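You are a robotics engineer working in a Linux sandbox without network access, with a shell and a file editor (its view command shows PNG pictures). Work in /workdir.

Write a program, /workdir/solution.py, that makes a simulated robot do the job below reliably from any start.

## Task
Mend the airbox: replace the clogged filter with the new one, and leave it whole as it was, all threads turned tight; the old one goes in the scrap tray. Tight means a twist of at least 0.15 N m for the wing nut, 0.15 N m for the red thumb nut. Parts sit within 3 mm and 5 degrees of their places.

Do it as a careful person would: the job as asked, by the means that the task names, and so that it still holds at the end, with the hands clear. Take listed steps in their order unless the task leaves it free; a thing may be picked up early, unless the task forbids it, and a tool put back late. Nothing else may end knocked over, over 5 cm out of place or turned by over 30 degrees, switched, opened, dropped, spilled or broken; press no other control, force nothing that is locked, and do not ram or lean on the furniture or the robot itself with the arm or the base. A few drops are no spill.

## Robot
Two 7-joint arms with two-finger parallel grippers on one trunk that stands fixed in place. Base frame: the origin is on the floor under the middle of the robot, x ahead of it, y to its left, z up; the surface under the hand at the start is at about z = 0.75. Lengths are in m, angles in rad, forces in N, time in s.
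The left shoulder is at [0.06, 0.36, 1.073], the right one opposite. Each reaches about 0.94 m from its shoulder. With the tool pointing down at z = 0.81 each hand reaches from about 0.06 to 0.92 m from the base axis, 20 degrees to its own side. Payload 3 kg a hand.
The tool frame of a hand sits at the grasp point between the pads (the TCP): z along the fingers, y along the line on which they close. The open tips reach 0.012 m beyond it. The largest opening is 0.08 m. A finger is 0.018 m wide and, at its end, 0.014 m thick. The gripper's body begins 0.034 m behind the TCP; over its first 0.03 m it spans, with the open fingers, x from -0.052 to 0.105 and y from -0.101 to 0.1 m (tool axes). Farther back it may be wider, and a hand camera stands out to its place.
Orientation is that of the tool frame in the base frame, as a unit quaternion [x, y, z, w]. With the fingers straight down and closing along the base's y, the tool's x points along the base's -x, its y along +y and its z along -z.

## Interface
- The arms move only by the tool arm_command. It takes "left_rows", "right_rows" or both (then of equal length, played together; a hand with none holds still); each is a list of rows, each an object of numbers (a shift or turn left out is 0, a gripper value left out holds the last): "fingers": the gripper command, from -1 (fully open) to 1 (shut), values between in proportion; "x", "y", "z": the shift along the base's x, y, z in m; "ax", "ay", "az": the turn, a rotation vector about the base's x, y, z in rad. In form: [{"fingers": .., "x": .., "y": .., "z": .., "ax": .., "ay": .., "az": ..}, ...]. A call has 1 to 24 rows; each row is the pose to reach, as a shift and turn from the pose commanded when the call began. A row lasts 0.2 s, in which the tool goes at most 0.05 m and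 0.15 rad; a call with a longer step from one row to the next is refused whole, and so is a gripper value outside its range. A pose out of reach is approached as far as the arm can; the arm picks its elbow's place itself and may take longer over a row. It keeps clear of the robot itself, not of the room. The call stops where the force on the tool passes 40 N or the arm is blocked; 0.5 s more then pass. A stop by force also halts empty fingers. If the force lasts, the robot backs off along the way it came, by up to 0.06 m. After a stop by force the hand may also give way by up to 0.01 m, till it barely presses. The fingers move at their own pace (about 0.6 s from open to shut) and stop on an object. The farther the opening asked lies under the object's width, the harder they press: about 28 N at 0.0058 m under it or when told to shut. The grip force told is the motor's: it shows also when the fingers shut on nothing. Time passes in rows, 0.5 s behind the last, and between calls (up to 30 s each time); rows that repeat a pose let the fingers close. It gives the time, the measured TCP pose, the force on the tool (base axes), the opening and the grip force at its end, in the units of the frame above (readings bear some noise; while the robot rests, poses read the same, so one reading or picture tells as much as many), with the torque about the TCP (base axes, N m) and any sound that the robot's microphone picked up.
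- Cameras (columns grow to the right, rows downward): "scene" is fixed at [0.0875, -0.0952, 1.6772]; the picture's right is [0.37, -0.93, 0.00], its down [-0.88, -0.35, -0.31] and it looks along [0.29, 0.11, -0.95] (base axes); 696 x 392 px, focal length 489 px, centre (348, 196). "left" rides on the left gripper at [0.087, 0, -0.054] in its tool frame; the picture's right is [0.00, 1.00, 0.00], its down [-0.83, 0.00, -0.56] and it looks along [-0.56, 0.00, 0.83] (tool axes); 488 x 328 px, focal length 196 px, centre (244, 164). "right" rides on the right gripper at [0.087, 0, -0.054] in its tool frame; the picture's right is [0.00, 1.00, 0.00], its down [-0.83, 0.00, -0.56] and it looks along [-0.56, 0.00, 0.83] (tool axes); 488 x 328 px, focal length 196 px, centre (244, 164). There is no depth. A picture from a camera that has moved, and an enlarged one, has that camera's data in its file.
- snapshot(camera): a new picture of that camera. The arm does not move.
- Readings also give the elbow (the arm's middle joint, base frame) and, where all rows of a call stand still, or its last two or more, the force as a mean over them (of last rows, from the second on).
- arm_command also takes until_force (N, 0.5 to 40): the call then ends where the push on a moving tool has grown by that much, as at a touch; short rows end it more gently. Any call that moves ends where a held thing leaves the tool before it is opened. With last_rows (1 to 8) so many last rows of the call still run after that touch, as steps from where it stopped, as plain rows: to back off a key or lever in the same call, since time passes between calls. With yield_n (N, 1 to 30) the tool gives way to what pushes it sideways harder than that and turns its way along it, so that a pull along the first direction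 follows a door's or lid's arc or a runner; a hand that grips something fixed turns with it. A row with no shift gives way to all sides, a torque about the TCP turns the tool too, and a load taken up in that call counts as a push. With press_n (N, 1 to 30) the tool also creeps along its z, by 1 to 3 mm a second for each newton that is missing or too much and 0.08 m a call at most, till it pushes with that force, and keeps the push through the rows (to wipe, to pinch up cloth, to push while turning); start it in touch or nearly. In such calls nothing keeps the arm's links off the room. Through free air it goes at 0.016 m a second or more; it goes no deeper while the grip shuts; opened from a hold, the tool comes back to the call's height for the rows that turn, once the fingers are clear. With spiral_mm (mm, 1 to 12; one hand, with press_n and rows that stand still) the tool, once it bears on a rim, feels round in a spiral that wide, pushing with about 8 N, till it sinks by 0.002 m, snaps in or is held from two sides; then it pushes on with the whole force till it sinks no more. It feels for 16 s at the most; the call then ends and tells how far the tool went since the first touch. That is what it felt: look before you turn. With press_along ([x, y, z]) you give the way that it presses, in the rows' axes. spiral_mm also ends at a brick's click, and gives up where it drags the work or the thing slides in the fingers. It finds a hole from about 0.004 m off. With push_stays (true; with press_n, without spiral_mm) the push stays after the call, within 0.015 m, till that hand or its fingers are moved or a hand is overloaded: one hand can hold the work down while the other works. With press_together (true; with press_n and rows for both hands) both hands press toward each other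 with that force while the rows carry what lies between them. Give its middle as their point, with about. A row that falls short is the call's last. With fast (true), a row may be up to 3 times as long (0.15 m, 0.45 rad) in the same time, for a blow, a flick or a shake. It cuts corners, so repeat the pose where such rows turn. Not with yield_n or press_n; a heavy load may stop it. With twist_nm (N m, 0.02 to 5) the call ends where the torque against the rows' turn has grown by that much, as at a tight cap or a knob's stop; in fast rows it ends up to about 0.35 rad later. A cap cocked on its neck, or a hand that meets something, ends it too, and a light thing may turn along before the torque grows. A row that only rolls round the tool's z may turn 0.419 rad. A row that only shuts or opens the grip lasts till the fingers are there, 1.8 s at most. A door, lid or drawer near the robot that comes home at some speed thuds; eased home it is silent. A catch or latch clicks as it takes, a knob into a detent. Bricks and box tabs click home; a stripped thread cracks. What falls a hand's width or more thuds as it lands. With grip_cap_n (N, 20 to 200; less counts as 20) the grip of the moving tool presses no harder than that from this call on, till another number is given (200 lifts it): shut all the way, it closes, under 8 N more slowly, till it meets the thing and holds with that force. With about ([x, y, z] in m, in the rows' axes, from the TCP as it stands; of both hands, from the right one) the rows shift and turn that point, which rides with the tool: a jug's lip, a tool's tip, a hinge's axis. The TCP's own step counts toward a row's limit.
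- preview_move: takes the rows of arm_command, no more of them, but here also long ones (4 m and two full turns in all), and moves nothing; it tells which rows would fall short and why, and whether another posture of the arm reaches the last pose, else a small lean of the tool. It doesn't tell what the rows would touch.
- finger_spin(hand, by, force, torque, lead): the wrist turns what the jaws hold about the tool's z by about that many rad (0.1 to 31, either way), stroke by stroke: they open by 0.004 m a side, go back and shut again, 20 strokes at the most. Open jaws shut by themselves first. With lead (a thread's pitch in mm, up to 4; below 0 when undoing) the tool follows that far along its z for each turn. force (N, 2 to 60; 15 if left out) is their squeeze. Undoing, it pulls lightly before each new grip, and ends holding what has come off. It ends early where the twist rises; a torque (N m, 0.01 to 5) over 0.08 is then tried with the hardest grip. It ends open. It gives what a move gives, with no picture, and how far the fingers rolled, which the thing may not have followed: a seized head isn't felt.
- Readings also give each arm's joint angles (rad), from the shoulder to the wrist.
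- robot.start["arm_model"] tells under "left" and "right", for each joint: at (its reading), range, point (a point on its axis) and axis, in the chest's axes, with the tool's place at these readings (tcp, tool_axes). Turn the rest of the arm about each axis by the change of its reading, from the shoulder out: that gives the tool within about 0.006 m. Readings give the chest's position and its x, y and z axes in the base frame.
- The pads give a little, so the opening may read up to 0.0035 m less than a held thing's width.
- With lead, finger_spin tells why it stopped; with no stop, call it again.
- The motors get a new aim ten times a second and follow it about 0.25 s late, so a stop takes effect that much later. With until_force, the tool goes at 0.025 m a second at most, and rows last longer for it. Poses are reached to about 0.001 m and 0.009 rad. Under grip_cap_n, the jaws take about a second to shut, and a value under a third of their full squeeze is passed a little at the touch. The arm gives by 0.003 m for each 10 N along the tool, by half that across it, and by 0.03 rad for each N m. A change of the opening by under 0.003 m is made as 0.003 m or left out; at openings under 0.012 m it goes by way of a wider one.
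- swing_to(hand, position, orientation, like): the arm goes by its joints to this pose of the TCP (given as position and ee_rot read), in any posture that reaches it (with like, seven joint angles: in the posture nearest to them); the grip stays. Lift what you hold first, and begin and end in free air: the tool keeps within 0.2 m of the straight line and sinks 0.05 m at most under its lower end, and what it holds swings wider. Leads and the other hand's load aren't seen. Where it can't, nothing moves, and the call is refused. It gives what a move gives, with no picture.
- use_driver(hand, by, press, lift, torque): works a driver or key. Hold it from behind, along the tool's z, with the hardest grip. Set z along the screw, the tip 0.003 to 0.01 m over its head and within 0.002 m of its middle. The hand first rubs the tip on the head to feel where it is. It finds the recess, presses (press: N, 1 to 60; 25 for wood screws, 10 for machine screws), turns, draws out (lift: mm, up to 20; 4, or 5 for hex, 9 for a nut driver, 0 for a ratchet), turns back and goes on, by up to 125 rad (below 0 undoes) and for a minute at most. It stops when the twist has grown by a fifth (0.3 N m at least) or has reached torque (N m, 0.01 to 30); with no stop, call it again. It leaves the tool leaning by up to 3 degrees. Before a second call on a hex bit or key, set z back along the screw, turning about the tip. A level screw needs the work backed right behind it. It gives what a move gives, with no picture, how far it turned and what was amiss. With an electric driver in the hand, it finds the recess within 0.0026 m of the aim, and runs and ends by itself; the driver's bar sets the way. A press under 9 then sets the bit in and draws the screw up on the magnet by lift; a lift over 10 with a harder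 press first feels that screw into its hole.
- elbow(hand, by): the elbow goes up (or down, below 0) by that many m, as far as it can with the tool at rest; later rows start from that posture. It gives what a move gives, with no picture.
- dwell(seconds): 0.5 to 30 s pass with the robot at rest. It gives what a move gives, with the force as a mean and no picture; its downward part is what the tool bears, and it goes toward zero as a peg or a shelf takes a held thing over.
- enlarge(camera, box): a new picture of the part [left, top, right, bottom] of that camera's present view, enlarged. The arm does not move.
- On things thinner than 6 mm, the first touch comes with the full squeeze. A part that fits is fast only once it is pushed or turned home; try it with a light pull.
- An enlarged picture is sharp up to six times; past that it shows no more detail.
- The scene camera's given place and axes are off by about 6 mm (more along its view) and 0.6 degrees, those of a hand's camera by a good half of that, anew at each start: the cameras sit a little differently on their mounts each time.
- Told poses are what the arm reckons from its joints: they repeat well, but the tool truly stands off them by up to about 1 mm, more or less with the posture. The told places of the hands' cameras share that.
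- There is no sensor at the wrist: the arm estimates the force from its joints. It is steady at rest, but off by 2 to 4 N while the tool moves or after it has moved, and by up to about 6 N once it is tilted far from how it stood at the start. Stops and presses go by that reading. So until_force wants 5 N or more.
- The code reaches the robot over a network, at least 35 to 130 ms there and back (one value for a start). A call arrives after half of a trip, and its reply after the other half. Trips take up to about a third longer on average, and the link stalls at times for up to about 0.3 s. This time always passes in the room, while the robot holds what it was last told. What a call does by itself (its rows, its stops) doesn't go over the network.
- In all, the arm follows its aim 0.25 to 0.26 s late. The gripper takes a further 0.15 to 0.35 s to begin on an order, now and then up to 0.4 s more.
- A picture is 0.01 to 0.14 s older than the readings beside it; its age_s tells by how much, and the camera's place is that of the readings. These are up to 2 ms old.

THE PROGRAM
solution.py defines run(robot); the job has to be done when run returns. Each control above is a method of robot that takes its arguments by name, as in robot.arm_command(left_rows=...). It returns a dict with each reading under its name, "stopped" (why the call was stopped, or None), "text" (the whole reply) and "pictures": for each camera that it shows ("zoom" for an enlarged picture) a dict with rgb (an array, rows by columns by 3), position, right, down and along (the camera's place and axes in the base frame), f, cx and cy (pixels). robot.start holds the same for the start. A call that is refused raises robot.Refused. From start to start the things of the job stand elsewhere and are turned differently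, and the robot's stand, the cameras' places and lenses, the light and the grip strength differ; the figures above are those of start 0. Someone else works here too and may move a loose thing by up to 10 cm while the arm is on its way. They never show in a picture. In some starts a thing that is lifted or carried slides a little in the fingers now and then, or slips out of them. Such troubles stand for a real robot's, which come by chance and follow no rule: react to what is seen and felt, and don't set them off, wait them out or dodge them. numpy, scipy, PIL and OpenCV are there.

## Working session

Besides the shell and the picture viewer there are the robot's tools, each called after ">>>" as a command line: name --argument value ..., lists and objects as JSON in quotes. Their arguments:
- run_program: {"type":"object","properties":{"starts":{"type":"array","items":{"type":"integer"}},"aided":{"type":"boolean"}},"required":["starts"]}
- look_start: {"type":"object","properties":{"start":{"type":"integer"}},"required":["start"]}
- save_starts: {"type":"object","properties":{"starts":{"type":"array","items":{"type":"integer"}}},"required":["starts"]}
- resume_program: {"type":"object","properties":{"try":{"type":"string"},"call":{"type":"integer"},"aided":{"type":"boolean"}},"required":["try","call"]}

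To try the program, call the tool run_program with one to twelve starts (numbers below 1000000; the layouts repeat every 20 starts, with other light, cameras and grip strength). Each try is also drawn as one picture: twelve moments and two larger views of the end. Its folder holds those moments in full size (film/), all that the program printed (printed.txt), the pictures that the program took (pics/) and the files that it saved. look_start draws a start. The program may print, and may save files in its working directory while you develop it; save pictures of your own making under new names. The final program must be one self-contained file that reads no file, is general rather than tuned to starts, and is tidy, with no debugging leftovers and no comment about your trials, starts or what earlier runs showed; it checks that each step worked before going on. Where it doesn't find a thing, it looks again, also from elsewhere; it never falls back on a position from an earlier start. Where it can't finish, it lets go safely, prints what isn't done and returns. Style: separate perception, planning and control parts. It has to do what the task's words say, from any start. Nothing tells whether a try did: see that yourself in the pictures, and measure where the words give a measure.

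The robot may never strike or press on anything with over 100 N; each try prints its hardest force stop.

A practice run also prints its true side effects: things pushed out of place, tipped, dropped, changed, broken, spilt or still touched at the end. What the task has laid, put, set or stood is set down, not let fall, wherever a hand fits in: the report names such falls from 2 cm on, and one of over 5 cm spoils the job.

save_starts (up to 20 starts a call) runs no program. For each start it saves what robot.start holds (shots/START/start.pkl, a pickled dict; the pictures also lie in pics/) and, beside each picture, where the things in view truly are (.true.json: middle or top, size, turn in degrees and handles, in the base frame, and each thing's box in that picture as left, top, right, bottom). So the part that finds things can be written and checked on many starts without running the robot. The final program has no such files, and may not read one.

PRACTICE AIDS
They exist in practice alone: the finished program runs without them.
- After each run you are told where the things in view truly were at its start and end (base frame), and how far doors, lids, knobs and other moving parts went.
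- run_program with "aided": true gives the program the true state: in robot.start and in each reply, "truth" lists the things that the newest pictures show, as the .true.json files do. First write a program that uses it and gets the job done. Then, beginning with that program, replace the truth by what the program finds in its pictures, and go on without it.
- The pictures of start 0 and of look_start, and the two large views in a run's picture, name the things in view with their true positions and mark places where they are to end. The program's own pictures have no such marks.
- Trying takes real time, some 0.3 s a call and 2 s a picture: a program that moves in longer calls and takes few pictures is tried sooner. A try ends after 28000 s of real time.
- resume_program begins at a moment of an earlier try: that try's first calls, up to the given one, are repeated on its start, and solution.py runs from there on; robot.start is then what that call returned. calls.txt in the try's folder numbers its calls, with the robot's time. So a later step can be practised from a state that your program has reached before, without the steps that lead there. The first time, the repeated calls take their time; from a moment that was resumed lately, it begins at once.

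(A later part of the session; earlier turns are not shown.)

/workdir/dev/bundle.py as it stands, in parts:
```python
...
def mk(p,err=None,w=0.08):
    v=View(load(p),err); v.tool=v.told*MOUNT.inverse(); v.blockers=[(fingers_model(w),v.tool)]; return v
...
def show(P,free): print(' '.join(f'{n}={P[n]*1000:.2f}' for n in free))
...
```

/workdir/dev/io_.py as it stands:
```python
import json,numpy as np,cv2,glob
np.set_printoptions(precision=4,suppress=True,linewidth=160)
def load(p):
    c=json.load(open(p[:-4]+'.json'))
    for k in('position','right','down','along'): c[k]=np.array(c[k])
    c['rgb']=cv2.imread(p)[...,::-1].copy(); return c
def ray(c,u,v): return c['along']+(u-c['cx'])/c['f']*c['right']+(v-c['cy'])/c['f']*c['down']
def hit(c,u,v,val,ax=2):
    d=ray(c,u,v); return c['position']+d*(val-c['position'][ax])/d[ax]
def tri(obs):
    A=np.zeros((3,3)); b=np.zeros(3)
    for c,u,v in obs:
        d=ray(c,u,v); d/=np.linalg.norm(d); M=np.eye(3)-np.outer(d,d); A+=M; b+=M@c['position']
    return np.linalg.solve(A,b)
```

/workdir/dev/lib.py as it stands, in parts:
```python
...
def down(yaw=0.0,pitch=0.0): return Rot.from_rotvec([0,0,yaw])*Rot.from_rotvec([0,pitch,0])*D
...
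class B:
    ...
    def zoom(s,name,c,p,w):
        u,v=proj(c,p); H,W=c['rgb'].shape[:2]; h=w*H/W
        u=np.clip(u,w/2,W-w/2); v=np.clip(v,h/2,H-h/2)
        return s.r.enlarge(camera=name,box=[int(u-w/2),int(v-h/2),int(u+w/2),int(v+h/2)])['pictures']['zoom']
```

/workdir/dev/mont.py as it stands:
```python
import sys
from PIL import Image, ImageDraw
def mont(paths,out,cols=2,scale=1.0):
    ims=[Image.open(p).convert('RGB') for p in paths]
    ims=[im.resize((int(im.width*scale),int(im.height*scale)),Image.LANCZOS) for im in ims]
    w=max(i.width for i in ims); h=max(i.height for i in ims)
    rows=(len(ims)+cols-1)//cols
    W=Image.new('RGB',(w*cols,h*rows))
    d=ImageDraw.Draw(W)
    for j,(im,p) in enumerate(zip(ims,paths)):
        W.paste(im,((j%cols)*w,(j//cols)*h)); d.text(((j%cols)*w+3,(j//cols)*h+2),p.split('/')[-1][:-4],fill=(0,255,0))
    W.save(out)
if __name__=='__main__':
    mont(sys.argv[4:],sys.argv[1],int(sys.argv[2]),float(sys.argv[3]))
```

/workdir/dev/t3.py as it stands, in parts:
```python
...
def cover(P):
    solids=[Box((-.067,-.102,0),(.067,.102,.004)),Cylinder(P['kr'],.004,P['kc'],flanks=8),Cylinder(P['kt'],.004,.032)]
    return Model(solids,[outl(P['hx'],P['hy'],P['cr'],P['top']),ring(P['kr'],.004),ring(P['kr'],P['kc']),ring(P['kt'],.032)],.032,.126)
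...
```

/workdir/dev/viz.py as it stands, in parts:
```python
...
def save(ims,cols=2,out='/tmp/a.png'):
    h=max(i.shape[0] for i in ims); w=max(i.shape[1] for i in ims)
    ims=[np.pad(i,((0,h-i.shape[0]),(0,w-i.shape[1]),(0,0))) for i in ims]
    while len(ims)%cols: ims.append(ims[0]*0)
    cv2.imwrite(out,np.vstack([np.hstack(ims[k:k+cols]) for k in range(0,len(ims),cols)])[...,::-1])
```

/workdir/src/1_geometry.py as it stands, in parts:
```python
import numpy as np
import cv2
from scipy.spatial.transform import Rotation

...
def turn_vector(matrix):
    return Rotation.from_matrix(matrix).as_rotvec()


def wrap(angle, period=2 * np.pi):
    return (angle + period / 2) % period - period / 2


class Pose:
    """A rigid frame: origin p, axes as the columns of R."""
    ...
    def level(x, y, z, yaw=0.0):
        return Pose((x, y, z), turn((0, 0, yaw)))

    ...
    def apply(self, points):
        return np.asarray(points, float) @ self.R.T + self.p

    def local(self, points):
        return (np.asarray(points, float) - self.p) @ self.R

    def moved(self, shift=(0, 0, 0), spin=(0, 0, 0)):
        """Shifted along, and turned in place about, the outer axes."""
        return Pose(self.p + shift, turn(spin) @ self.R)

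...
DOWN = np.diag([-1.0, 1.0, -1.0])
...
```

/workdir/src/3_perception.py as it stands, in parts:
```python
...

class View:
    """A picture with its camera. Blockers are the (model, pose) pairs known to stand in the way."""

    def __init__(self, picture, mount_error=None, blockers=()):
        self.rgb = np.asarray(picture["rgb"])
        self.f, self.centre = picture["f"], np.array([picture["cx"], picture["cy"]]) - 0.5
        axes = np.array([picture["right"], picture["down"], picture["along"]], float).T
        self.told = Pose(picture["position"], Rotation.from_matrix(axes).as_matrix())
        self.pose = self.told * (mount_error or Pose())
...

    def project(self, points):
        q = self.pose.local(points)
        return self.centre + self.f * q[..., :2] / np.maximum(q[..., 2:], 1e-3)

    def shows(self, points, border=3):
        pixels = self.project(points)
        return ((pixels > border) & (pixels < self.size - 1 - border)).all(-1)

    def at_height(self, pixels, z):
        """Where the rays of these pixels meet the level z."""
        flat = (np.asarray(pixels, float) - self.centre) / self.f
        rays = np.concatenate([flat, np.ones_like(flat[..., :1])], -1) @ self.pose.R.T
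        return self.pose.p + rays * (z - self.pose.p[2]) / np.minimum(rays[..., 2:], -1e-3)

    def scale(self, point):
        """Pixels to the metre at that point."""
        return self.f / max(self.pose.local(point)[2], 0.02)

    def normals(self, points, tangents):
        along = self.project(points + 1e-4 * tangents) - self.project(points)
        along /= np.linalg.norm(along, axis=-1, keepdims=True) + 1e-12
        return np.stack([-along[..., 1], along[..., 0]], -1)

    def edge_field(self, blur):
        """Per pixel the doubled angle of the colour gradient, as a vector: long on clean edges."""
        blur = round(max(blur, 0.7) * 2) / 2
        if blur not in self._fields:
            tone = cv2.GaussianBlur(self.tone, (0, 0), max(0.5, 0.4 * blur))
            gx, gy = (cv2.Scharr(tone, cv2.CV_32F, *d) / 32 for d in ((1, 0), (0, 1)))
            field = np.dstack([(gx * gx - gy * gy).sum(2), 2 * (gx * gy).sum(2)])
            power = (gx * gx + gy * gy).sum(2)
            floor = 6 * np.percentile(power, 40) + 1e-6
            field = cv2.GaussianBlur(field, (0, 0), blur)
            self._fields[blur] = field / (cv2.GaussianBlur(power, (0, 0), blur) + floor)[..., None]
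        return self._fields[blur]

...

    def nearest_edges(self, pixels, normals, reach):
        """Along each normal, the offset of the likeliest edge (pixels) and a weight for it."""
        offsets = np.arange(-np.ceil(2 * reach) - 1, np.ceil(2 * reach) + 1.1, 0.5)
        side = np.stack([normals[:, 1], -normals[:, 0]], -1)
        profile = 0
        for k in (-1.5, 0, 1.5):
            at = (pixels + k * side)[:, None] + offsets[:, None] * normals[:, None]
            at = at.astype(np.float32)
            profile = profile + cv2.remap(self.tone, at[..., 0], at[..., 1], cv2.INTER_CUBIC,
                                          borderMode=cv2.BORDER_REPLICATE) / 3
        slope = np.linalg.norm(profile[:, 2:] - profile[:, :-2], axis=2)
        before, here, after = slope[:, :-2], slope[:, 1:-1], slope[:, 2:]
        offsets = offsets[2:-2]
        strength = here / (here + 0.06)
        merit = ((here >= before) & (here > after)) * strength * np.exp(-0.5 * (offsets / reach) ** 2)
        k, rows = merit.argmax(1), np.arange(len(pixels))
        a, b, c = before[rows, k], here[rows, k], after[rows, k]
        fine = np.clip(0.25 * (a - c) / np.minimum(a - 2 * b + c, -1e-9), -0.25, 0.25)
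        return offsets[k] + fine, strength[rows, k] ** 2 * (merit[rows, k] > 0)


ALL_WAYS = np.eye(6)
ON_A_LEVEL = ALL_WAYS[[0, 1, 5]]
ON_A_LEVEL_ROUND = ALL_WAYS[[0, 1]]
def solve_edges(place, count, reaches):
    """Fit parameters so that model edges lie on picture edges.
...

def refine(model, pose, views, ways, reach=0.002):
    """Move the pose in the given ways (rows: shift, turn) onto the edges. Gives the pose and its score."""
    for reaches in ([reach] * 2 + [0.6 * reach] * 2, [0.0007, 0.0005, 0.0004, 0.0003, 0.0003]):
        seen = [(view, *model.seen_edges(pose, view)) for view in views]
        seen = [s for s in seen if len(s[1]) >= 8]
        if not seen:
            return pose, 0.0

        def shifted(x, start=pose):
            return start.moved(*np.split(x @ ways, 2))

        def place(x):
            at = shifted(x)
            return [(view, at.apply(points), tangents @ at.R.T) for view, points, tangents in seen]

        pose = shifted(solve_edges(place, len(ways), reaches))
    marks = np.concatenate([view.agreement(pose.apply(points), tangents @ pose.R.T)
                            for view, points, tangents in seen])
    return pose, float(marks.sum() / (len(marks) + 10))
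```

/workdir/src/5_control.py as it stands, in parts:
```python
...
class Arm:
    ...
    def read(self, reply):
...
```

View /tmp/a.png

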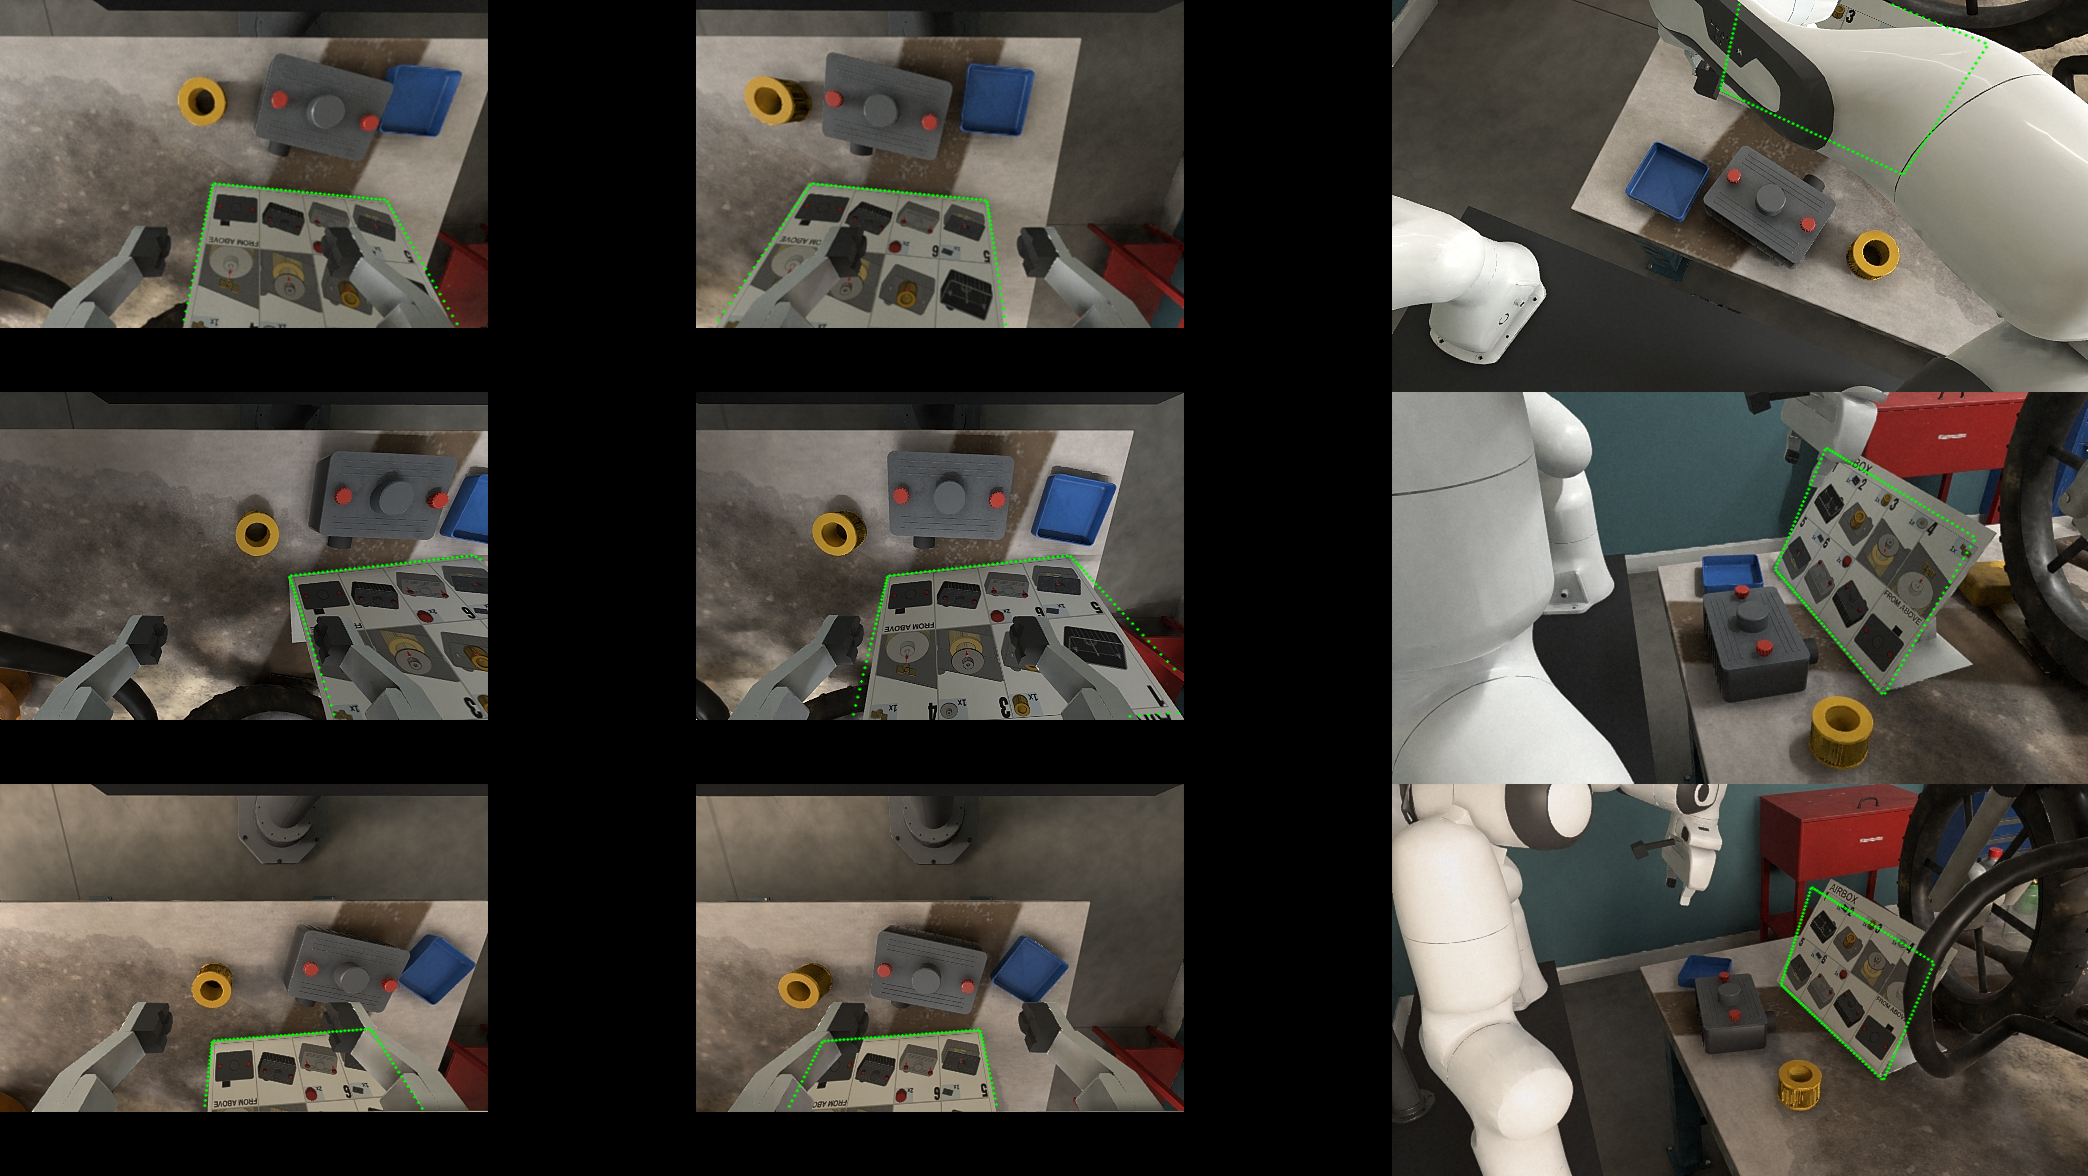

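```bash
cd /workdir; cat > src/2_models.py <<'E'
# ----------------------------------------------------------------------------
# Part models: solids, and the edges that they show in a picture
# ----------------------------------------------------------------------------


def ring(radius, z, centre=(0, 0), count=48):
    """Points and tangents of a level circle."""
    a = (np.arange(count) + 0.5) * 2 * np.pi / count
    points = np.c_[centre[0] + radius * np.cos(a), centre[1] + radius * np.sin(a), np.full(count, z)]
    return points, np.c_[-np.sin(a), np.cos(a), np.zeros(count)]


def line(a, b, count=10):
    a, b = np.array(a, float), np.array(b, float)
    share = (np.arange(count) + 0.5) / count
    return a + share[:, None] * (b - a), np.tile((b - a) / np.linalg.norm(b - a), (count, 1))


def joined(edges):
    return np.vstack([e[0] for e in edges]), np.vstack([e[1] for e in edges])


def outline(half_x, half_y, corner, z, count=30):
    """Points and tangents of a level rectangle with round corners."""
    x, y = half_x - corner, half_y - corner
    edges = [line((s * half_x, -y, z), (s * half_x, y, z), count) for s in (-1, 1)]
    edges += [line((-x, s * half_y, z), (x, s * half_y, z), count) for s in (-1, 1)]
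    points, tangents = ring(corner, z, count=16)
    points[:, :2] += np.sign(points[:, :2]) * (x, y)
    return joined(edges + [(points, tangents)])


class Cylinder:
    def __init__(self, radius, low, high, centre=(0, 0), bore=0.0, flanks=0):
        self.radius, self.low, self.high, self.bore = radius, low, high, bore
        self.centre, self.flank_count = np.array(centre, float), flanks
        self.hull = np.vstack([ring(radius, z, centre, 16)[0] for z in (low, high)])

    def contains(self, q, grow):
        r = np.hypot(q[..., 0] - self.centre[0], q[..., 1] - self.centre[1])
        inside = (r < self.radius + grow) & (q[..., 2] > self.low - grow) & (q[..., 2] < self.high + grow)
        return inside & (r >= self.bore - grow) if self.bore else inside

    def flanks(self, eye):
        """The two straight lines of the outline as seen from the eye."""
        d = eye[:2] - self.centre
        if not self.flank_count or np.hypot(*d) < 1.5 * self.radius:
            return []
        spread = np.arccos(self.radius / np.hypot(*d))
        feet = [self.centre + self.radius * np.array([np.cos(a), np.sin(a)])
                for a in np.arctan2(d[1], d[0]) + np.array([-spread, spread])]
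        return [line((*f, self.low), (*f, self.high), self.flank_count) for f in feet]


class Box:
    def __init__(self, low, high):
        self.low, self.high = np.minimum(low, high), np.maximum(low, high)
        self.hull = np.array(list(product(*zip(self.low, self.high))))

    def contains(self, q, grow):
        return ((q > self.low - grow) & (q < self.high + grow)).all(-1)

    def flanks(self, eye):
        return []


class Model:
    """A thing in its own frame, with the origin in the middle of its underside.

    symmetry is the least turn that leaves it alike (None if it is round);
    tint names its colour, which shows at the paint points.
    """

    def __init__(self, solids, edges, symmetry=None, tint=None, paint=None):
        self.solids, self.edges = solids, joined(edges)
        self.symmetry, self.tint, self.paint = symmetry, tint, paint
        self.hull = np.vstack([solid.hull for solid in solids] or [self.edges[0]])
        self.height = self.hull[:, 2].max()
        self.radius = np.hypot(self.hull[:, 0], self.hull[:, 1]).max()

    def hides(self, pose, points, eye, grow):
        """Which of the points this thing, at that pose, hides from the eye."""
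        points, eye = pose.local(points), pose.local(eye)
        way = eye - points
        length = np.linalg.norm(way, axis=1, keepdims=True)
        steps = np.r_[np.arange(0.0008, 0.02, 0.0008), np.arange(0.02, 0.2, 0.0025)]
        q = points[:, None] + (way / length)[:, None] * np.minimum(steps, length)[..., None]
        hidden = np.zeros(len(points), bool)
        for solid in self.solids:
            hidden |= solid.contains(q, grow).any(1)
        return hidden

    def facing_edges(self, pose, eye):
        """The edge points and tangents (own frame) that the thing does not hide itself."""
        flanks = [f for solid in self.solids for f in solid.flanks(pose.local(eye))]
        points, tangents = joined([self.edges] + flanks)
        keep = ~self.hides(pose, pose.apply(points), eye, -0.0003)
        return points[keep], tangents[keep]

    def seen_edges(self, pose, view):
        """Those of the facing edges that the view shows."""
        points, tangents = self.facing_edges(pose, view.pose.p)
        keep = view.shows(pose.apply(points))
        for other, where in view.blockers:
            if other is not self and keep.any():
                keep[keep] = ~other.hides(where, pose.apply(points[keep]), view.pose.p, 0.0004)
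        return points[keep], tangents[keep]


def fingers_model(opening):
    """Both fingers in the tool frame, as blocks that step outward toward the hand."""
    blocks = [(0.0, 0.015, -0.007, 0.0125), (0.003, 0.021, -0.013, -0.002),
              (0.006, 0.027, -0.022, -0.008), (0.003, 0.029, -0.045, -0.02)]
    solids = [Box((-0.0095, side * (opening / 2 + inner), back), (0.0095, side * (opening / 2 + outer), front))
              for side in (-1, 1) for inner, outer, back, front in blocks]
    return Model(solids, [ring(0.001, 0)])


BENCH = 0.75
RIM = 0.07
STUD_TOP = 0.09
STUD_Y = 0.08


def walls(half_x, half_y, thickness, height):
    return [Box((s * half_x, -half_y + 0.01, 0), (s * (half_x - thickness), half_y - 0.01, height)) for s in (-1, 1)] + \
           [Box((-half_x + 0.01, s * half_y, 0), (half_x - 0.01, s * (half_y - thickness), height)) for s in (-1, 1)]


def cover_model():
    solids = [Box((-0.067, -0.102, 0), (0.067, 0.102, 0.004)), Cylinder(0.027, 0.004, 0.03, flanks=8),
              Cylinder(0.025, 0.004, 0.032)]
    edges = [outline(0.07, 0.1048, 0.013, 0.004), ring(0.027, 0.004), ring(0.027, 0.03), ring(0.025, 0.032)]
    return Model(solids, edges, symmetry=np.pi)


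def housing_model():
    studs = [Cylinder(0.003, RIM, STUD_TOP - 0.001, (0, y), flanks=8) for y in (-STUD_Y, STUD_Y)]
    edges = [outline(0.07, 0.105, 0.013, RIM), outline(0.066, 0.101, 0.009, RIM)]
    return Model(walls(0.07, 0.105, 0.004, RIM) + studs, edges, symmetry=np.pi)


def stud_model():
    return Model([Cylinder(0.003, -0.012, -0.001, flanks=14)], [ring(0.002, 0, count=16)])


def thumb_nut_model():
    solids = [Cylinder(0.0118, 0.006, 0.016, flanks=8), Cylinder(0.011, 0.006, 0.018), Cylinder(0.007, 0, 0.006)]
    paint = np.vstack([ring(0.008, z, count=8)[0] for z in (0.009, 0.017)])
    return Model(solids, [ring(0.011, 0.018)], tint="red", paint=paint)


def wing_nut_model():
    solids = [Cylinder(0.0065, 0, 0.008, bore=0.0035, flanks=5)]
    edges = [ring(0.0065, 0.008, count=24), ring(0.0035, 0.008, count=24), ring(0.0065, 0, count=24)]
    for side in (-1, 1):
        solids.append(Box((-0.0016, side * 0.0055, 0.002), (0.0016, side * 0.017, 0.016)))
        for x in (-0.0016, 0.0016):
            edges += [line((x, side * 0.0065, z), (x, side * 0.016, z), 8) for z in (0.002, 0.016)]
        edges += [line((0, side * y, 0.003), (0, side * y, 0.016), 8) for y in (0.0055, 0.017)]
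    paint = np.array([(0, side * y, z) for side in (-1, 1) for y in (0.008, 0.014) for z in (0.006, 0.012)])
    return Model(solids, edges, symmetry=np.pi, tint="brass", paint=paint)


def plate_model():
    solids = [Cylinder(0.04, 0, 0.003), Cylinder(0.013, 0.003, 0.015, flanks=5)]
    edges = [ring(0.04, 0.003, count=72), ring(0.013, 0.003, count=32), ring(0.013, 0.015, count=32),
             ring(0.0035, 0.015, count=16)]
    return Model(solids, edges)


def filter_model(tint=None):
    edges = [ring(0.041, 0.058), ring(0.0245, 0.058), ring(0.041, 0)]
    return Model([Cylinder(0.041, 0, 0.058, bore=0.0245, flanks=8)], edges,
                 tint=tint, paint=ring(0.033, 0.058, count=16)[0])


def tray_model():
    paint = np.array([(x, y, 0.02) for x in np.linspace(-0.05, 0.05, 4) for y in np.linspace(-0.05, 0.05, 4)])
    return Model(walls(0.0625, 0.0625, 0.003, 0.03), [outline(0.0625, 0.0625, 0.008, 0.03, 16)],
                 symmetry=np.pi / 2, tint="blue", paint=paint)


def leaflet_model():
    foot, top, side = np.array([-0.094, 0, 0]), np.array([0.092, 0, 0.265]), np.array([0, 0.21, 0])
    edges = [line(foot - side, foot + side, 40)]
    edges += [line(foot + s * side, (foot + top) / 2 + s * side, 20) for s in (-1, 1)]
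    return Model([], edges, symmetry=2 * np.pi)


E
python3 - <<'E'
s=open('src/1_geometry.py').read()
s=s.replace('import numpy as np\nimport cv2\n','from itertools import product\n\nimport cv2\nimport numpy as np\n')
open('src/1_geometry.py','w').write(s)
s=open('src/3_perception.py').read()
a=s.index('class View'); b=s.index('    def project')
s=s[:a]+'''def ramp(values, low, high):
    return np.clip((values - low) / (high - low), 0, 1)


class View:
    """A picture with its camera. Blockers are the (model, pose) pairs known to stand in the way."""

    def __init__(self, picture, mount_error=None, blockers=()):
        self.rgb = np.asarray(picture["rgb"])
        self.f, self.centre = picture["f"], np.array([picture["cx"], picture["cy"]]) - 0.5
        axes = np.array([picture["right"], picture["down"], picture["along"]], float).T
        self.told = Pose(picture["position"], Rotation.from_matrix(axes).as_matrix())
        self.pose = self.told * (mount_error or Pose())
        self.blockers = list(blockers)
        self.size = np.array(self.rgb.shape[1::-1])
        self.tone = cv2.GaussianBlur(np.log(self.rgb.astype(np.float32) + 30), (0, 0), 0.7)
        self._maps = {}

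'''+s[b:]
a=s.index('    def edge_field'); b=s.index('    def nearest_edges')
s=s[:a]+'''    def sample(self, image, points):
        """The image's values where the points show; 0 outside the picture."""
        pixels = np.rint(self.project(points)).astype(int)
        u, v = pixels[..., 0], pixels[..., 1]
        inside = (u >= 0) & (u < self.size[0]) & (v >= 0) & (v < self.size[1])
        return image[v * inside, u * inside] * inside

    def clear(self):
        """1 at the pixels that no blocker covers."""
        if "clear" not in self._maps:
            mask = np.ones(self.rgb.shape[:2], np.uint8)
            for model, pose in self.blockers:
                for solid in model.solids:
                    pixels = np.clip(self.project(pose.apply(solid.hull)), -1e4, 1e4).astype(np.int32)
                    cv2.fillConvexPoly(mask, cv2.convexHull(pixels), 0)
            self._maps["clear"] = mask.astype(np.float32)
        return self._maps["clear"]

    def tint(self, name):
        """Per pixel how much it has that colour (0 to 1)."""
        if name not in self._maps:
            r, g, b = np.log(cv2.GaussianBlur(self.rgb.astype(np.float32), (0, 0), 0.7) + 6).transpose(2, 0, 1)
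            redness, yellowness = r - g, g - b
            self._maps[name] = {
                "red": ramp(redness - 0.4 * np.maximum(yellowness, 0), 0.4, 0.65),
                "yellow": ramp(yellowness - 0.5 * redness, 0.45, 0.7),
                "brass": ramp(yellowness - redness, 0.15, 0.35),
                "blue": ramp(-redness - yellowness, 0.3, 0.6),
            }[name] * self.clear()
        return self._maps[name]

    def edge_field(self, blur):
        """Per pixel the doubled angle of the colour gradient, as a complex number: near 1 in size on clean edges."""
        blur = round(max(blur, 0.7) * 2) / 2
        if blur not in self._maps:
            tone = cv2.GaussianBlur(self.tone, (0, 0), max(0.5, 0.4 * blur))
            gx, gy = (cv2.Scharr(tone, cv2.CV_32F, *d) / 32 for d in ((1, 0), (0, 1)))
            power = (gx * gx + gy * gy).sum(2)
            floor = 6 * np.percentile(power, 40) + 1e-6
            real, imaginary, power = (cv2.GaussianBlur(image, (0, 0), blur) for image in
                                      ((gx * gx - gy * gy).sum(2), 2 * (gx * gy).sum(2), power))
            self._maps[blur] = ((real + 1j * imaginary) / (power + floor)).astype(np.complex64)
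        return self._maps[blur]

    def agreement(self, points, tangents, blur=1.0, shifts=np.zeros((1, 3))):
        """For each shift and edge point how well the picture shows such an edge there (-1 to 1)."""
        n = self.normals(points, tangents)
        field = self.sample(self.edge_field(blur), points + shifts[:, None])
        return (field * (n[:, 0] - 1j * n[:, 1]) ** 2).real

'''+s[b:]
a=s.index('def refine')
s=s[:a]+'''def likeness(model, pose, views, shifts=np.zeros((1, 3)), slack=0.0, most=400):
    """How well the views show the model at the pose moved by each shift: about 0 by chance, 1 at best."""
    edges = paint = shown = expected = 0
    for view in views:
        points, tangents = model.seen_edges(pose, view) if len(shifts) == 1 else model.facing_edges(pose, view.pose.p)
        every = len(points) // most + 1
        points, tangents = pose.apply(points[::every]), tangents[::every] @ pose.R.T
        clear = view.sample(view.clear(), points + shifts[:, None]) if len(shifts) > 1 else np.ones((1, len(points)))
        marks = view.agreement(points, tangents, max(1.0, slack * view.scale(pose.p)), shifts)
        edges, shown, expected = edges + (marks * clear).sum(1), shown + clear.sum(1), expected + len(points)
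        if model.tint:
            spots = pose.apply(model.paint) + shifts[:, None]
            share = view.sample(view.tint(model.tint), spots).sum(1) / (view.sample(view.clear(), spots).sum(1) + 0.5)
            paint = paint + share * clear.sum(1)
    count = np.maximum(shown, 0.5 * expected) + 5
    return (edges + paint) / (2 * count) if model.tint else edges / count


def refine(model, pose, views, ways, reach=0.002):
    """Move the pose in the given ways (rows: shift, turn) onto the edges that the views show."""
    for reaches in ([reach] * 2 + [0.6 * reach] * 2, [0.0007, 0.0005, 0.0004, 0.0003, 0.0003]):
        seen = [(view, *model.seen_edges(pose, view)) for view in views]
        seen = [s for s in seen if len(s[1]) >= 8]
        if not seen:
            break

        def shifted(x, start=pose):
            return start.moved(*np.split(x @ ways, 2))

        def place(x):
            at = shifted(x)
            return [(view, at.apply(points), tangents @ at.R.T) for view, points, tangents in seen]

        pose = shifted(solve_edges(place, len(ways), reaches))
    return pose


def search(model, views, guess, span, swing=None, step=None, keep=3):
    """Find the model on the level of the guess, within span of it and turned by swing at most.

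    Gives the best pose and its likeness.
    """
    distance = min(np.linalg.norm(view.pose.p - guess.p) for view in views)
    step = step or max(model.radius / 25, 2 / max(view.scale(guess.p) for view in views), span / 40)
    angles = [0.0]
    if model.symmetry:
        swing = min(np.inf if swing is None else swing, model.symmetry / 2)
        angles = np.linspace(-swing, swing, 2 * int(np.ceil(swing * model.radius / step / 1.5)) + 1)
    tiles = int(np.ceil(span / (0.2 * distance)))
    ticks = np.arange(-span / tiles, span / tiles + step / 2, step)
    shifts = np.array([(x, y, 0) for x in ticks for y in ticks])
    middles = (2 * np.arange(tiles) + 1 - tiles) * span / tiles
    found = []
    for x, y, angle in product(middles, middles, angles):
        pose = guess.moved((x, y, 0), (0, 0, angle))
        scores = likeness(model, pose, views, shifts, 0.6 * step, most=90)
        found += [(scores[k], pose.moved(shifts[k])) for k in np.argsort(-scores)[:8]]
    starts = []
    for _, pose in sorted(found, key=lambda f: -f[0]):
        if len(starts) < keep and all(np.abs(pose.apply(model.hull) - other.apply(model.hull)).max() > 2.5 * step
                                      for other in starts):
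            starts.append(pose)
    ways = ON_A_LEVEL if model.symmetry else ON_A_LEVEL_ROUND
    poses = [refine(model, pose, views, ways, max(step, 0.001)) for pose in starts]
    return max(((pose, float(likeness(model, pose, views)[0])) for pose in poses), key=lambda f: f[1])


def blobs(view, tint, z, smallest, largest):
    """Places on the level z of the patches of that colour whose area (square metres) is within the bounds."""
    count, _, stats, middles = cv2.connectedComponentsWithStats((view.tint(tint) > 0.5).astype(np.uint8))
    places = [(view.at_height(middles[k], z), stats[k, cv2.CC_STAT_AREA]) for k in range(1, count)]
    places.sort(key=lambda p: -p[1])
    return [place for place, area in places if smallest < area / view.scale(place) ** 2 < largest]


def find_coloured(model, views, z):
    """The best match of a coloured thing that stands on the level z, anywhere in the views."""
    area = np.pi * model.radius ** 2
    places = [p for view in views for p in blobs(view, model.tint, z + 0.8 * model.height, 0.15 * area, 3 * area)[:4]]
    found = [search(model, views, Pose((*p[:2], z)), 0.6 * model.radius, keep=1) for p in places if p[0] < 0.8]
    return max(found, key=lambda f: f[1], default=(None, 0.0))


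def find_closed_box(cover, views):
    """The cover on the box, by its two red nuts. Gives its pose and likeness."""
    found = []
    for view in views:
        nuts = blobs(view, "red", BENCH + RIM + 0.018, 0.0002, 0.0012)[:8]
        for a, b in product(nuts, nuts):
            if abs(np.linalg.norm(a - b) - 2 * STUD_Y) < 0.015 and a[1] > b[1]:
                guess = Pose.level(*(a + b)[:2] / 2, BENCH + RIM, np.arctan2(b[0] - a[0], a[1] - b[1]))
                pose = refine(cover, guess, [view], ON_A_LEVEL, 0.005)
                found.append((pose, float(likeness(cover, pose, [view], slack=0.003)[0])))
    return max(found, key=lambda f: f[1], default=(None, 0.0))


def find_bench_corner(views, box):
    """The bench's front left corner, from the two edges where its light top ends. Gives its pose and contrast."""
    def contrast(points, inward):
        total = 0
        for view in views:
            tone = view.tone.mean(2)
            inner, outer = points + 0.005 * inward, points - 0.005 * inward
            shown = view.sample(view.clear(), inner) * view.sample(view.clear(), outer)
            total = total + (np.clip(view.sample(tone, inner) - view.sample(tone, outer), 0, 0.3) * shown).mean(1)
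        return total / 0.3 / len(views)

    found = []
    for yaw in np.arange(-0.2, 0.201, 0.02):
        frame = Pose.level(box.p[0], box.p[1], BENCH, yaw)
        fronts, lefts = np.arange(-0.35, -0.06, 0.002), np.arange(0.15, 0.6, 0.002)
        front = contrast(frame.apply([[(x, y, 0) for y in np.arange(-0.45, 0.25, 0.01)] for x in fronts]), frame.R[:, 0])
        x0 = fronts[front.argmax()]
        left = contrast(frame.apply([[(x0 + x, y, 0) for x in np.arange(0, 0.25, 0.01)] for y in lefts]), -frame.R[:, 1])
        found.append((frame * Pose((x0, lefts[left.argmax()], 0)), front.max(), left.max()))
    pose, front, left = max(found, key=lambda f: 2 * f[1] + f[2])
    return pose, float(min(front, left))


def calibrate(views, model, pose, error):
    """Fit the hand camera's true place on its mount, from views of one thing out of several hand poses."""
    for reaches in ([0.006, 0.005, 0.004, 0.003, 0.002], [0.0015, 0.001, 0.0007], [0.0005, 0.0004, 0.0003, 0.0003]):
        for view in views:
            view.pose = view.told * error
        chosen = [view for view in views if view.scale(pose.p) * reaches[0] < 15]
        seen = [(view, *model.seen_edges(pose, view)) for view in chosen]
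        seen = [s for s in seen if len(s[1]) >= 8]

        def changed(x, error=error, pose=pose):
            return error.moved(x[:3], x[3:6]), pose.moved((x[6], x[7], 0), (0, 0, x[8]))

        def place(x):
            mount, at = changed(x)
            for view in views:
                view.pose = view.told * mount
            return [(view, at.apply(points), tangents @ at.R.T) for view, points, tangents in seen]

        x = solve_edges(place, 9, reaches)
        place(x)
        error, pose = changed(x)
    return error, pose


'''
open('src/3_perception.py','w').write(s)
E
cat > dev/percept.py <<'E'
import glob as _g
for _f in sorted(_g.glob('/workdir/src/[1234]_*.py')): exec(compile(open(_f).read(),_f,'exec'))
E
cat > dev/t5.py <<'E'
from bundle import *; from t4 import T0; import time
def err(p,t,sym): 
    if p is None: return 'NONE'
    return f"{(p.p[0]-t['centre'][0])*1000:5.1f} {(p.p[1]-t['centre'][1])*1000:5.1f}"+(f" {np.degrees(wrap(p.yaw-np.radians(t['yaw']+90),sym)):4.1f}" if sym else '')
C=cover_model()
for d in sys.argv[1:]:
    st=int(d.split('start')[1]); T=T0(st); t0=time.time()
    fs=sorted(glob.glob(d+'/pics/*right.png'))[1:9]; zs=sorted(glob.glob(d+'/pics/*zoom.png'))[:6]
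    V=[mk(f) for f in fs[:2]]
    box,s=find_closed_box(C,V); o=f'{st} box {s:.2f}'
    A=V+[mk(f) for f in fs[2:]+zs]
    e,box=calibrate(A,C,box,Pose())
    o+=f' {err(box,T["housing cover"],np.pi)} {likeness(C,box,A)[0]:.2f} e {np.round(e.p*1000,1)} {np.round(np.degrees(turn_vector(e.R)),1)}'
    res=np.array([(refine(C,box,[a,z],ALL_WAYS[[0,1,2]]).p-box.p)*1000 for a,z in zip(A[2:8],A[8:])]); o+=f' res {np.round(np.abs(res).max(0),2)}'
    V=[mk(f,e) for f in fs[:2]]
    c,s=find_bench_corner(V,box); o+=f'\n    corner {c.p[:2]} {c.yaw:.2f} {s:.2f}'
    p,s=find_coloured(tray_model(),V,.75); o+=f' tray {err(p,T["scrap tray"],np.pi/2)} {s:.2f}'
    p,s=find_coloured(filter_model('yellow'),V,.75); o+=f' filt {err(p,T["new filter"],0)} {s:.2f}'
    p,s=search(leaflet_model(),V,Pose((box.p[0]+.28,box.p[1],.75)),.18,.35); o+=f' leaf {err(p,T["airbox leaflet"],7)} {s:.2f}'
    print(o,f'{time.time()-t0:.1f}s')
E
python3 dev/t5.py runs/011_start*
```

```text
0 box 0.70  -0.3  -0.3 -0.1 0.72 e [-1.5 -1.8  1.1] [-0.1  0.2 -0.4] res [0.14 0.15 0.28]
    corner [0.2297 0.2967] -0.00 0.78 tray   0.9  -2.0 -1.1 0.86 filt   0.6   0.6 0.87 leaf  -0.4  -2.0 -0.4 0.70 3.0s
1 box 0.68   0.2   0.2  0.1 0.62 e [-1.2 -0.1 -1.4] [ 0.1 -0.  -0.5] res [0.15 0.57 0.26]
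    corner [0.2302 0.3002] -0.00 0.76 tray  -1.9  -2.0  0.6 0.86 filt   0.9  -0.4 0.87 leaf   0.2  -3.7 -0.2 0.66 2.9s
2 box 0.68   0.0  -0.1 -0.3 0.72 e [ 2.6  1.5 -3.4] [-0.3  0.   0.1] res [0.16 0.38 0.4 ]
    corner [0.279  0.2509] -0.00 0.89 tray  -1.6  -2.0 -0.1 0.87 filt   0.3   1.5 0.88 leaf   0.5  -4.6  0.0 0.56 2.7s
3 box 0.73  -0.2  -0.8  0.0 0.75 e [ 2.  -1.3 -1.9] [-0.2 -0.1 -0.3] res [0.21 0.22 0.28]
    corner [0.2288 0.3972] -0.00 0.48 tray  -2.6  -0.1  0.1 0.87 filt   0.5  -0.3 0.92 leaf  -0.1   2.6 -0.2 0.67 2.9s
4 box 0.72   0.6   0.6 -0.2 0.74 e [-2.2  3.1  0.8] [0.4 0.1 0.1] res [0.09 0.14 0.15]
    corner [0.3796 0.3496] -0.00 0.79 tray  -2.0   0.7  0.9 0.84 filt   1.3   0.9 0.92 leaf   2.0   3.7  0.3 0.53 2.6s
5 box 0.73   0.3   0.5 -0.1 0.63 e [-1.7  0.3  5.6] [-0.  -0.3 -0. ] res [0.2  0.11 0.3 ]
    corner [0.3803 0.3465] -0.00 0.73 tray  -3.2  -3.4 -0.4 0.77 filt   0.6   0.3 0.91 leaf  -0.8  -4.4 -0.2 0.57 2.8s
6 box 0.68   0.0  -0.2 -0.4 0.61 e [-0.3 -0.6  1. ] [-0.5 -0.3 -0.2] res [0.35 0.15 0.65]
    corner [0.23   0.2958] -0.00 0.72 tray  -0.5  -1.4 -1.1 0.88 filt  -1.1   0.5 0.92 leaf  -1.6  -5.6 -0.5 0.70 3.1s
7 box 0.68   0.1   0.1 -0.2 0.70 e [ 2.  -0.1  0.2] [-0.2 -0.1  0.3] res [0.16 0.19 0.27]
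    corner [0.2791 0.3941] -0.00 0.48 tray  -2.6  -0.7 -1.0 0.86 filt  -0.2   0.3 0.92 leaf  -0.2  -3.0  0.1 0.69 2.8s
8 box 0.71   0.8   0.4  0.1 0.66 e [-0.2 -4.   1.6] [ 0.1 -0.1 -0.3] res [0.22 0.56 0.38]
    corner [0.3298 0.2454] -0.00 0.91 tray  -1.1  -1.4 -0.4 0.87 filt   0.8  -0.1 0.92 leaf   1.6  -7.3 -0.3 0.60 3.0s
9 box 0.58  -0.4   0.5  0.7 0.61 e [ 2.7  4.3 -5.8] [-0.  -0.3  0.1] res [0.16 0.23 0.41]
    corner [0.2276 0.2005] -0.00 0.55 tray  -3.9  -1.5 -0.7 0.83 filt  -0.5  -0.2 0.91 leaf  -2.8  -0.7  0.2 0.72 2.9s
```

```bash
cd /workdir; python3 - <<'E'
s=open('src/2_models.py').read()
s=s.replace('''        return inside & (r >= self.bore - grow) if self.bore else inside
''','''        return inside & (r >= self.bore - grow) if self.bore else inside

    def distance(self, q):
        out = np.hypot(q[..., 0] - self.centre[0], q[..., 1] - self.centre[1]) - self.radius
        return corner_distance(np.stack([out, q[..., 2] - self.high], -1))
''')
s=s.replace('''        return ((q > self.low - grow) & (q < self.high + grow)).all(-1)
''','''        return ((q > self.low - grow) & (q < self.high + grow)).all(-1)

    def distance(self, q):
        return corner_distance(np.maximum(self.low - q, q - self.high))
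''')
s=s.replace('''class Cylinder:''','''def corner_distance(beyond):
    """Distance from a solid, given how far a point lies beyond each of its faces."""
    return np.linalg.norm(np.maximum(beyond, 0), axis=-1) + np.minimum(beyond.max(-1), 0)


class Cylinder:''')
open('src/2_models.py','w').write(s)
E
cat > src/4_planning.py <<'E'
# ----------------------------------------------------------------------------
# Planning
# ----------------------------------------------------------------------------

SHOULDER = np.array([0.06, -0.36])
REACH = (0.275, 0.79)
# The motorbike's crash bar, from the bench's front left corner; heights are over the bench.
CRASH_BAR = np.array([(0.45, -0.71, 0.195), (0.38, -0.745, 0.196), (0.335, -0.81, 0.22), (0.26, -0.86, 0.26),
                      (0.195, -0.91, 0.32), (0.167, -0.90, 0.41), (0.175, -0.886, 0.48), (0.217, -0.877, 0.53),
                      (0.29, -0.87, 0.555), (0.49, -0.85, 0.55)])


class Thing:
    """Something on the bench, and where it was last seen."""

    def __init__(self, name, model, bulk=None):
        self.name, self.model, self.bulk = name, model, bulk or model.solids
        self.pose = None

    def distance(self, points, pose=None):
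        local = (pose or self.pose).local(points)
        return np.min([solid.distance(local) for solid in self.bulk], axis=0)


class Part(Thing):
    """A thing that the hand takes: with the TCP grip_z over its underside, the jaws go from ready to width."""

    def __init__(self, name, model, grip_z, ready, width, bulk=None):
        super().__init__(name, model, bulk)
        self.grip_z, self.ready, self.width = grip_z, ready, width

    @property
    def spread(self):
        """Is it held from inside?"""
        return self.ready < self.width

    def usual_hold(self):
        """Its pose in the tool frame when it is taken just right."""
        return Pose((0, 0, self.grip_z), DOWN)


class Slope:
    """The leaflet's leaning face, and all behind it."""

    @staticmethod
    def distance(q):
        ahead = -0.818 * (q[..., 0] + 0.094) + 0.575 * q[..., 2]
        return corner_distance(np.stack([ahead, np.abs(q[..., 1]) - 0.21, q[..., 2] - 0.265], -1))


class World:
    """All that is known about the bench."""

    def __init__(self):
        self.corner = None
        self.housing = Thing("housing", housing_model(),
                             [Box((-0.072, -0.105, 0), (0.072, 0.105, RIM)), Box((-0.098, -0.08, 0), (0.098, 0.08, 0.055)),
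                              Box((-0.005, -0.085, 0), (0.005, 0.085, STUD_TOP))])
        self.tray = Thing("scrap tray", tray_model(), [Box((-0.0625, -0.0625, 0), (0.0625, 0.0625, 0.03))])
        self.leaflet = Thing("leaflet", leaflet_model(), [Slope()])
        self.cover = Part("cover", cover_model(), 0.02, 0.074, 0.054)
        self.thumb_nuts = [Part(f"{side} thumb nut", thumb_nut_model(), 0.014, 0.036, 0.023) for side in ("right", "left")]
        self.wing_nut = Part("wing nut", wing_nut_model(), 0.0135, 0.046, 0.0333)
        self.plate = Part("end plate", plate_model(), 0.017, 0.044, 0.0253)
        self.old_filter = Part("clogged filter", filter_model(), 0.059, 0.011, 0.021)
        self.new_filter = Part("new filter", filter_model("yellow"), 0.059, 0.011, 0.021)
        self.parts = [self.cover, self.plate, *self.thumb_nuts, self.wing_nut, self.old_filter, self.new_filter]

    def obstacles(self, but=None):
        """(thing, pose) of all that stands somewhere."""
        return [(thing, thing.pose) for thing in [self.housing, self.tray, self.leaflet] + self.parts
                if thing.pose is not None and thing is not but]


def hand_balls(opening, load=None):
    """Balls (tool frame: x, y, z, radius) that fill the hand, the wrist and the points of a load."""
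    balls = [(0, side * (opening / 2 + out), z, radius) for side in (-1, 1)
             for out, z, radius in ((0.007, 0.001, 0.011), (0.014, -0.018, 0.016))]
    balls += [(x, y, z, 0.0) for x in (-0.052, 0, 0.05, 0.105) for y in (-0.1, -0.05, 0, 0.05, 0.1) for z in (-0.034, -0.1)]
    balls += [(0, 0, z, 0.08) for z in (-0.15, -0.22, -0.29, -0.36)]
    if load is not None:
        low, high = load.model.hull.min(0), load.model.hull.max(0)
        grid = np.array([(x, y, 0) for x in np.linspace(low[0], high[0], 5) for y in np.linspace(low[1], high[1], 7)])
        grid[:, :2] *= np.minimum(1, load.model.radius / (np.linalg.norm(grid, axis=1) + 1e-9))[:, None]
        balls += [(*p, 0.0) for p in load.usual_hold().apply(grid)]
    return np.array(balls)


def clearance(world, obstacles, balls, places):
    """The least gap between the upright hand at each place (x, y, z, yaw) and anything that it must not touch."""
    places = np.atleast_2d(places)
    c, s = np.cos(places[:, 3:]), np.sin(places[:, 3:])
    x, y, z = (balls[:, :3] @ DOWN).T
    points = places[:, None, :3] + np.stack([c * x - s * y, s * x + c * y, z + 0 * c], -1)
    gaps = np.min([thing.distance(points, pose) for thing, pose in obstacles], axis=0)
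    bar = world.corner.apply(np.vstack([np.linspace(a, b, 3) for a, b in zip(CRASH_BAR, CRASH_BAR[1:])]))
    gaps = np.minimum(gaps, cKDTree(bar).query(points)[0] - 0.03)
    radius = np.linalg.norm(places[:, :2] - SHOULDER, axis=1)
    return np.where((radius > REACH[0]) & (radius < REACH[1]), (gaps - balls[:, 3]).min(1), -1.0)


def route(world, obstacles, balls, start, goal, margin=0.015):
    """Waypoints (x, y, z, yaw) from start to goal, as low as is safe: up, across and down. None if there is no way."""
    start, goal = np.array(start, float), np.array(goal, float)
    across = np.array([start[1] - goal[1], goal[0] - start[0], 0, 0])
    across /= np.linalg.norm(across) + 1e-9
    floor = max(start[2], goal[2])
    options = [(rise + 0.7 * abs(bend), floor + rise, bend) for rise in np.arange(0, max(1.02 - floor, 0.001), 0.012)
               for bend in (0, -0.04, 0.04, -0.08, 0.08, -0.14, 0.14)]
    best = (-np.inf, None)
    for _, z, bend in sorted(options):
        corners = [start, (start + goal) / 2 + bend * across, goal] if bend else [start, goal]
        corners = [np.r_[c[:2], z, c[3]] for c in corners]
        places = np.vstack([np.linspace(a, b, int(max(np.linalg.norm((b - a)[:2]) / 0.012, abs(b[3] - a[3]) / 0.12)) + 2)
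                            for a, b in zip(corners, corners[1:])])
        gap = clearance(world, obstacles, balls, places).min()
        if gap >= margin:
            return corners + [goal]
        best = max(best, (gap, corners + [goal]), key=lambda b: b[0])
    return best[1] if best[0] > 0.003 else None


def plan_parking(world, parts):
    """A free spot on the bench for each of the parts, big ones first: {part: (x, y, z, yaw of the hand)}."""
    box = world.housing.pose
    spots, taken = {}, []
    for part in sorted(parts, key=lambda p: -p.model.radius):
        places = np.array([(*world.corner.apply((x, y, 0))[:2], BENCH + part.grip_z, yaw)
                           for x in np.arange(0.04, 0.34, 0.015) for y in np.arange(-0.95, -0.04, 0.015)
                           for yaw in np.arange(-2, 6) * np.pi / 6])
        local = world.corner.local(places[:, :3])
        slant = places[:, 3] - world.corner.yaw
        half = np.abs(part.model.hull[:, :2]).max(0) if part.model.symmetry else None
        extents = [part.model.radius] * 2 if half is None else [
            np.abs(np.cos(slant)) * half[k] + np.abs(np.sin(slant)) * half[1 - k] for k in (0, 1)]
        edge_gap = np.minimum(local[:, 0] - extents[0], -local[:, 1] - extents[1])
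        way = np.linalg.norm(places[:, :2] - box.p[:2], axis=1)
        radius = np.linalg.norm(places[:, :2] - SHOULDER, axis=1)
        keep = (edge_gap > 0.012) & (way < 0.6) & (radius > REACH[0] + 0.015) & (radius < REACH[1] - 0.04)
        places, edge_gap, way = places[keep], edge_gap[keep], way[keep]
        obstacles = world.obstacles(but=part) + taken
        balls = hand_balls(part.ready, part)
        gap = clearance(world, obstacles, balls, places)
        cost = way + 0.02 * np.abs(places[:, 3]) + 8 * np.maximum(0.04 - gap, 0) + 4 * np.maximum(0.06 - edge_gap, 0)
        for k in [k for k in np.argsort(cost) if gap[k] > 0.012][:200:8]:
            over = places[k] + (0, 0, 0.11, 0)
            if clearance(world, obstacles, balls, np.linspace(places[k], over, 6)).min() > 0.012 and \
                    route(world, obstacles, balls, (*box.p[:2], over[2], box.yaw), over):
                spots[part] = places[k]
                taken.append((part, Pose.level(*places[k, :2], BENCH, places[k, 3])))
                break
    return spots


E
sed -i 's/^from scipy.spatial.transform import Rotation/from scipy.spatial import cKDTree\nfrom scipy.spatial.transform import Rotation/' src/1_geometry.py
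cat > dev/t6.py <<'E'
from bundle import *; from t4 import T0; import time
CORN={0:(.23,.297),1:(.23,.3),2:(.279,.251),3:(.229,.397),4:(.38,.35),5:(.38,.347),6:(.23,.296),7:(.279,.394),8:(.33,.245),9:(.228,.2),10:(.23,.39),12:(.337,.303),13:(.335,.2)}
CORN[9]=(.228,.40)
def world(st):
    T=T0(st); w=World(); P=lambda n,z=.75:Pose.level(*T[n]['centre'][:2],z,np.radians(T[n]['yaw']+90))
    w.corner=Pose((*CORN[st],.75)); w.housing.pose=P('housing cover'); w.cover.pose=P('housing cover',.82)
    w.tray.pose=P('scrap tray'); w.leaflet.pose=P('airbox leaflet'); w.new_filter.pose=P('new filter'); return w
def plot(w,spots,label=''):
    im=np.full((230,420,3),255,np.uint8); px=lambda p:np.c_[(0.5-np.atleast_2d(p)[:,1])*300,(0.92-np.atleast_2d(p)[:,0])*300].astype(np.int32)
    cv2.polylines(im,[px(w.corner.apply([(.6,0,0),(0,0,0),(0,-1.3,0)]))],0,(0,0,0)); cv2.polylines(im,[px(w.corner.apply(CRASH_BAR))],0,(200,0,0),3)
    for r in REACH: cv2.circle(im,tuple(px(SHOULDER)[0].tolist()),int(r*300),(180,180,180))
    for t,p in w.obstacles(): cv2.polylines(im,[cv2.convexHull(px(p.apply(t.model.hull)))],1,(0,0,255))
    for t,s in spots.items():
        p=Pose.level(*s); cv2.fillConvexPoly(im,cv2.convexHull(px(p.apply(t.model.hull))),(0,160,0)); cv2.polylines(im,[px(p.apply([(0,0,0),(-.04,0,0)]))],0,(255,0,255))
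    cv2.putText(im,label,(3,15),0,.5,(0,0,0)); return im
if __name__=='__main__':
    ims=[]
    for st in CORN:
        if st==1: continue
        w=world(st); t0=time.time(); sp=plan_parking(w,w.parts[:5]); ims.append(plot(w,sp,f'{st} n={len(sp)} {time.time()-t0:.1f}s'))
    save(ims,3)
E
python3 dev/t6.py; python3 dev/mont.py /tmp/b.png 2 1 $(ls runs/011_start9/pics/*right.png | sed -n 2,3p)
```

```text
(no output)
```

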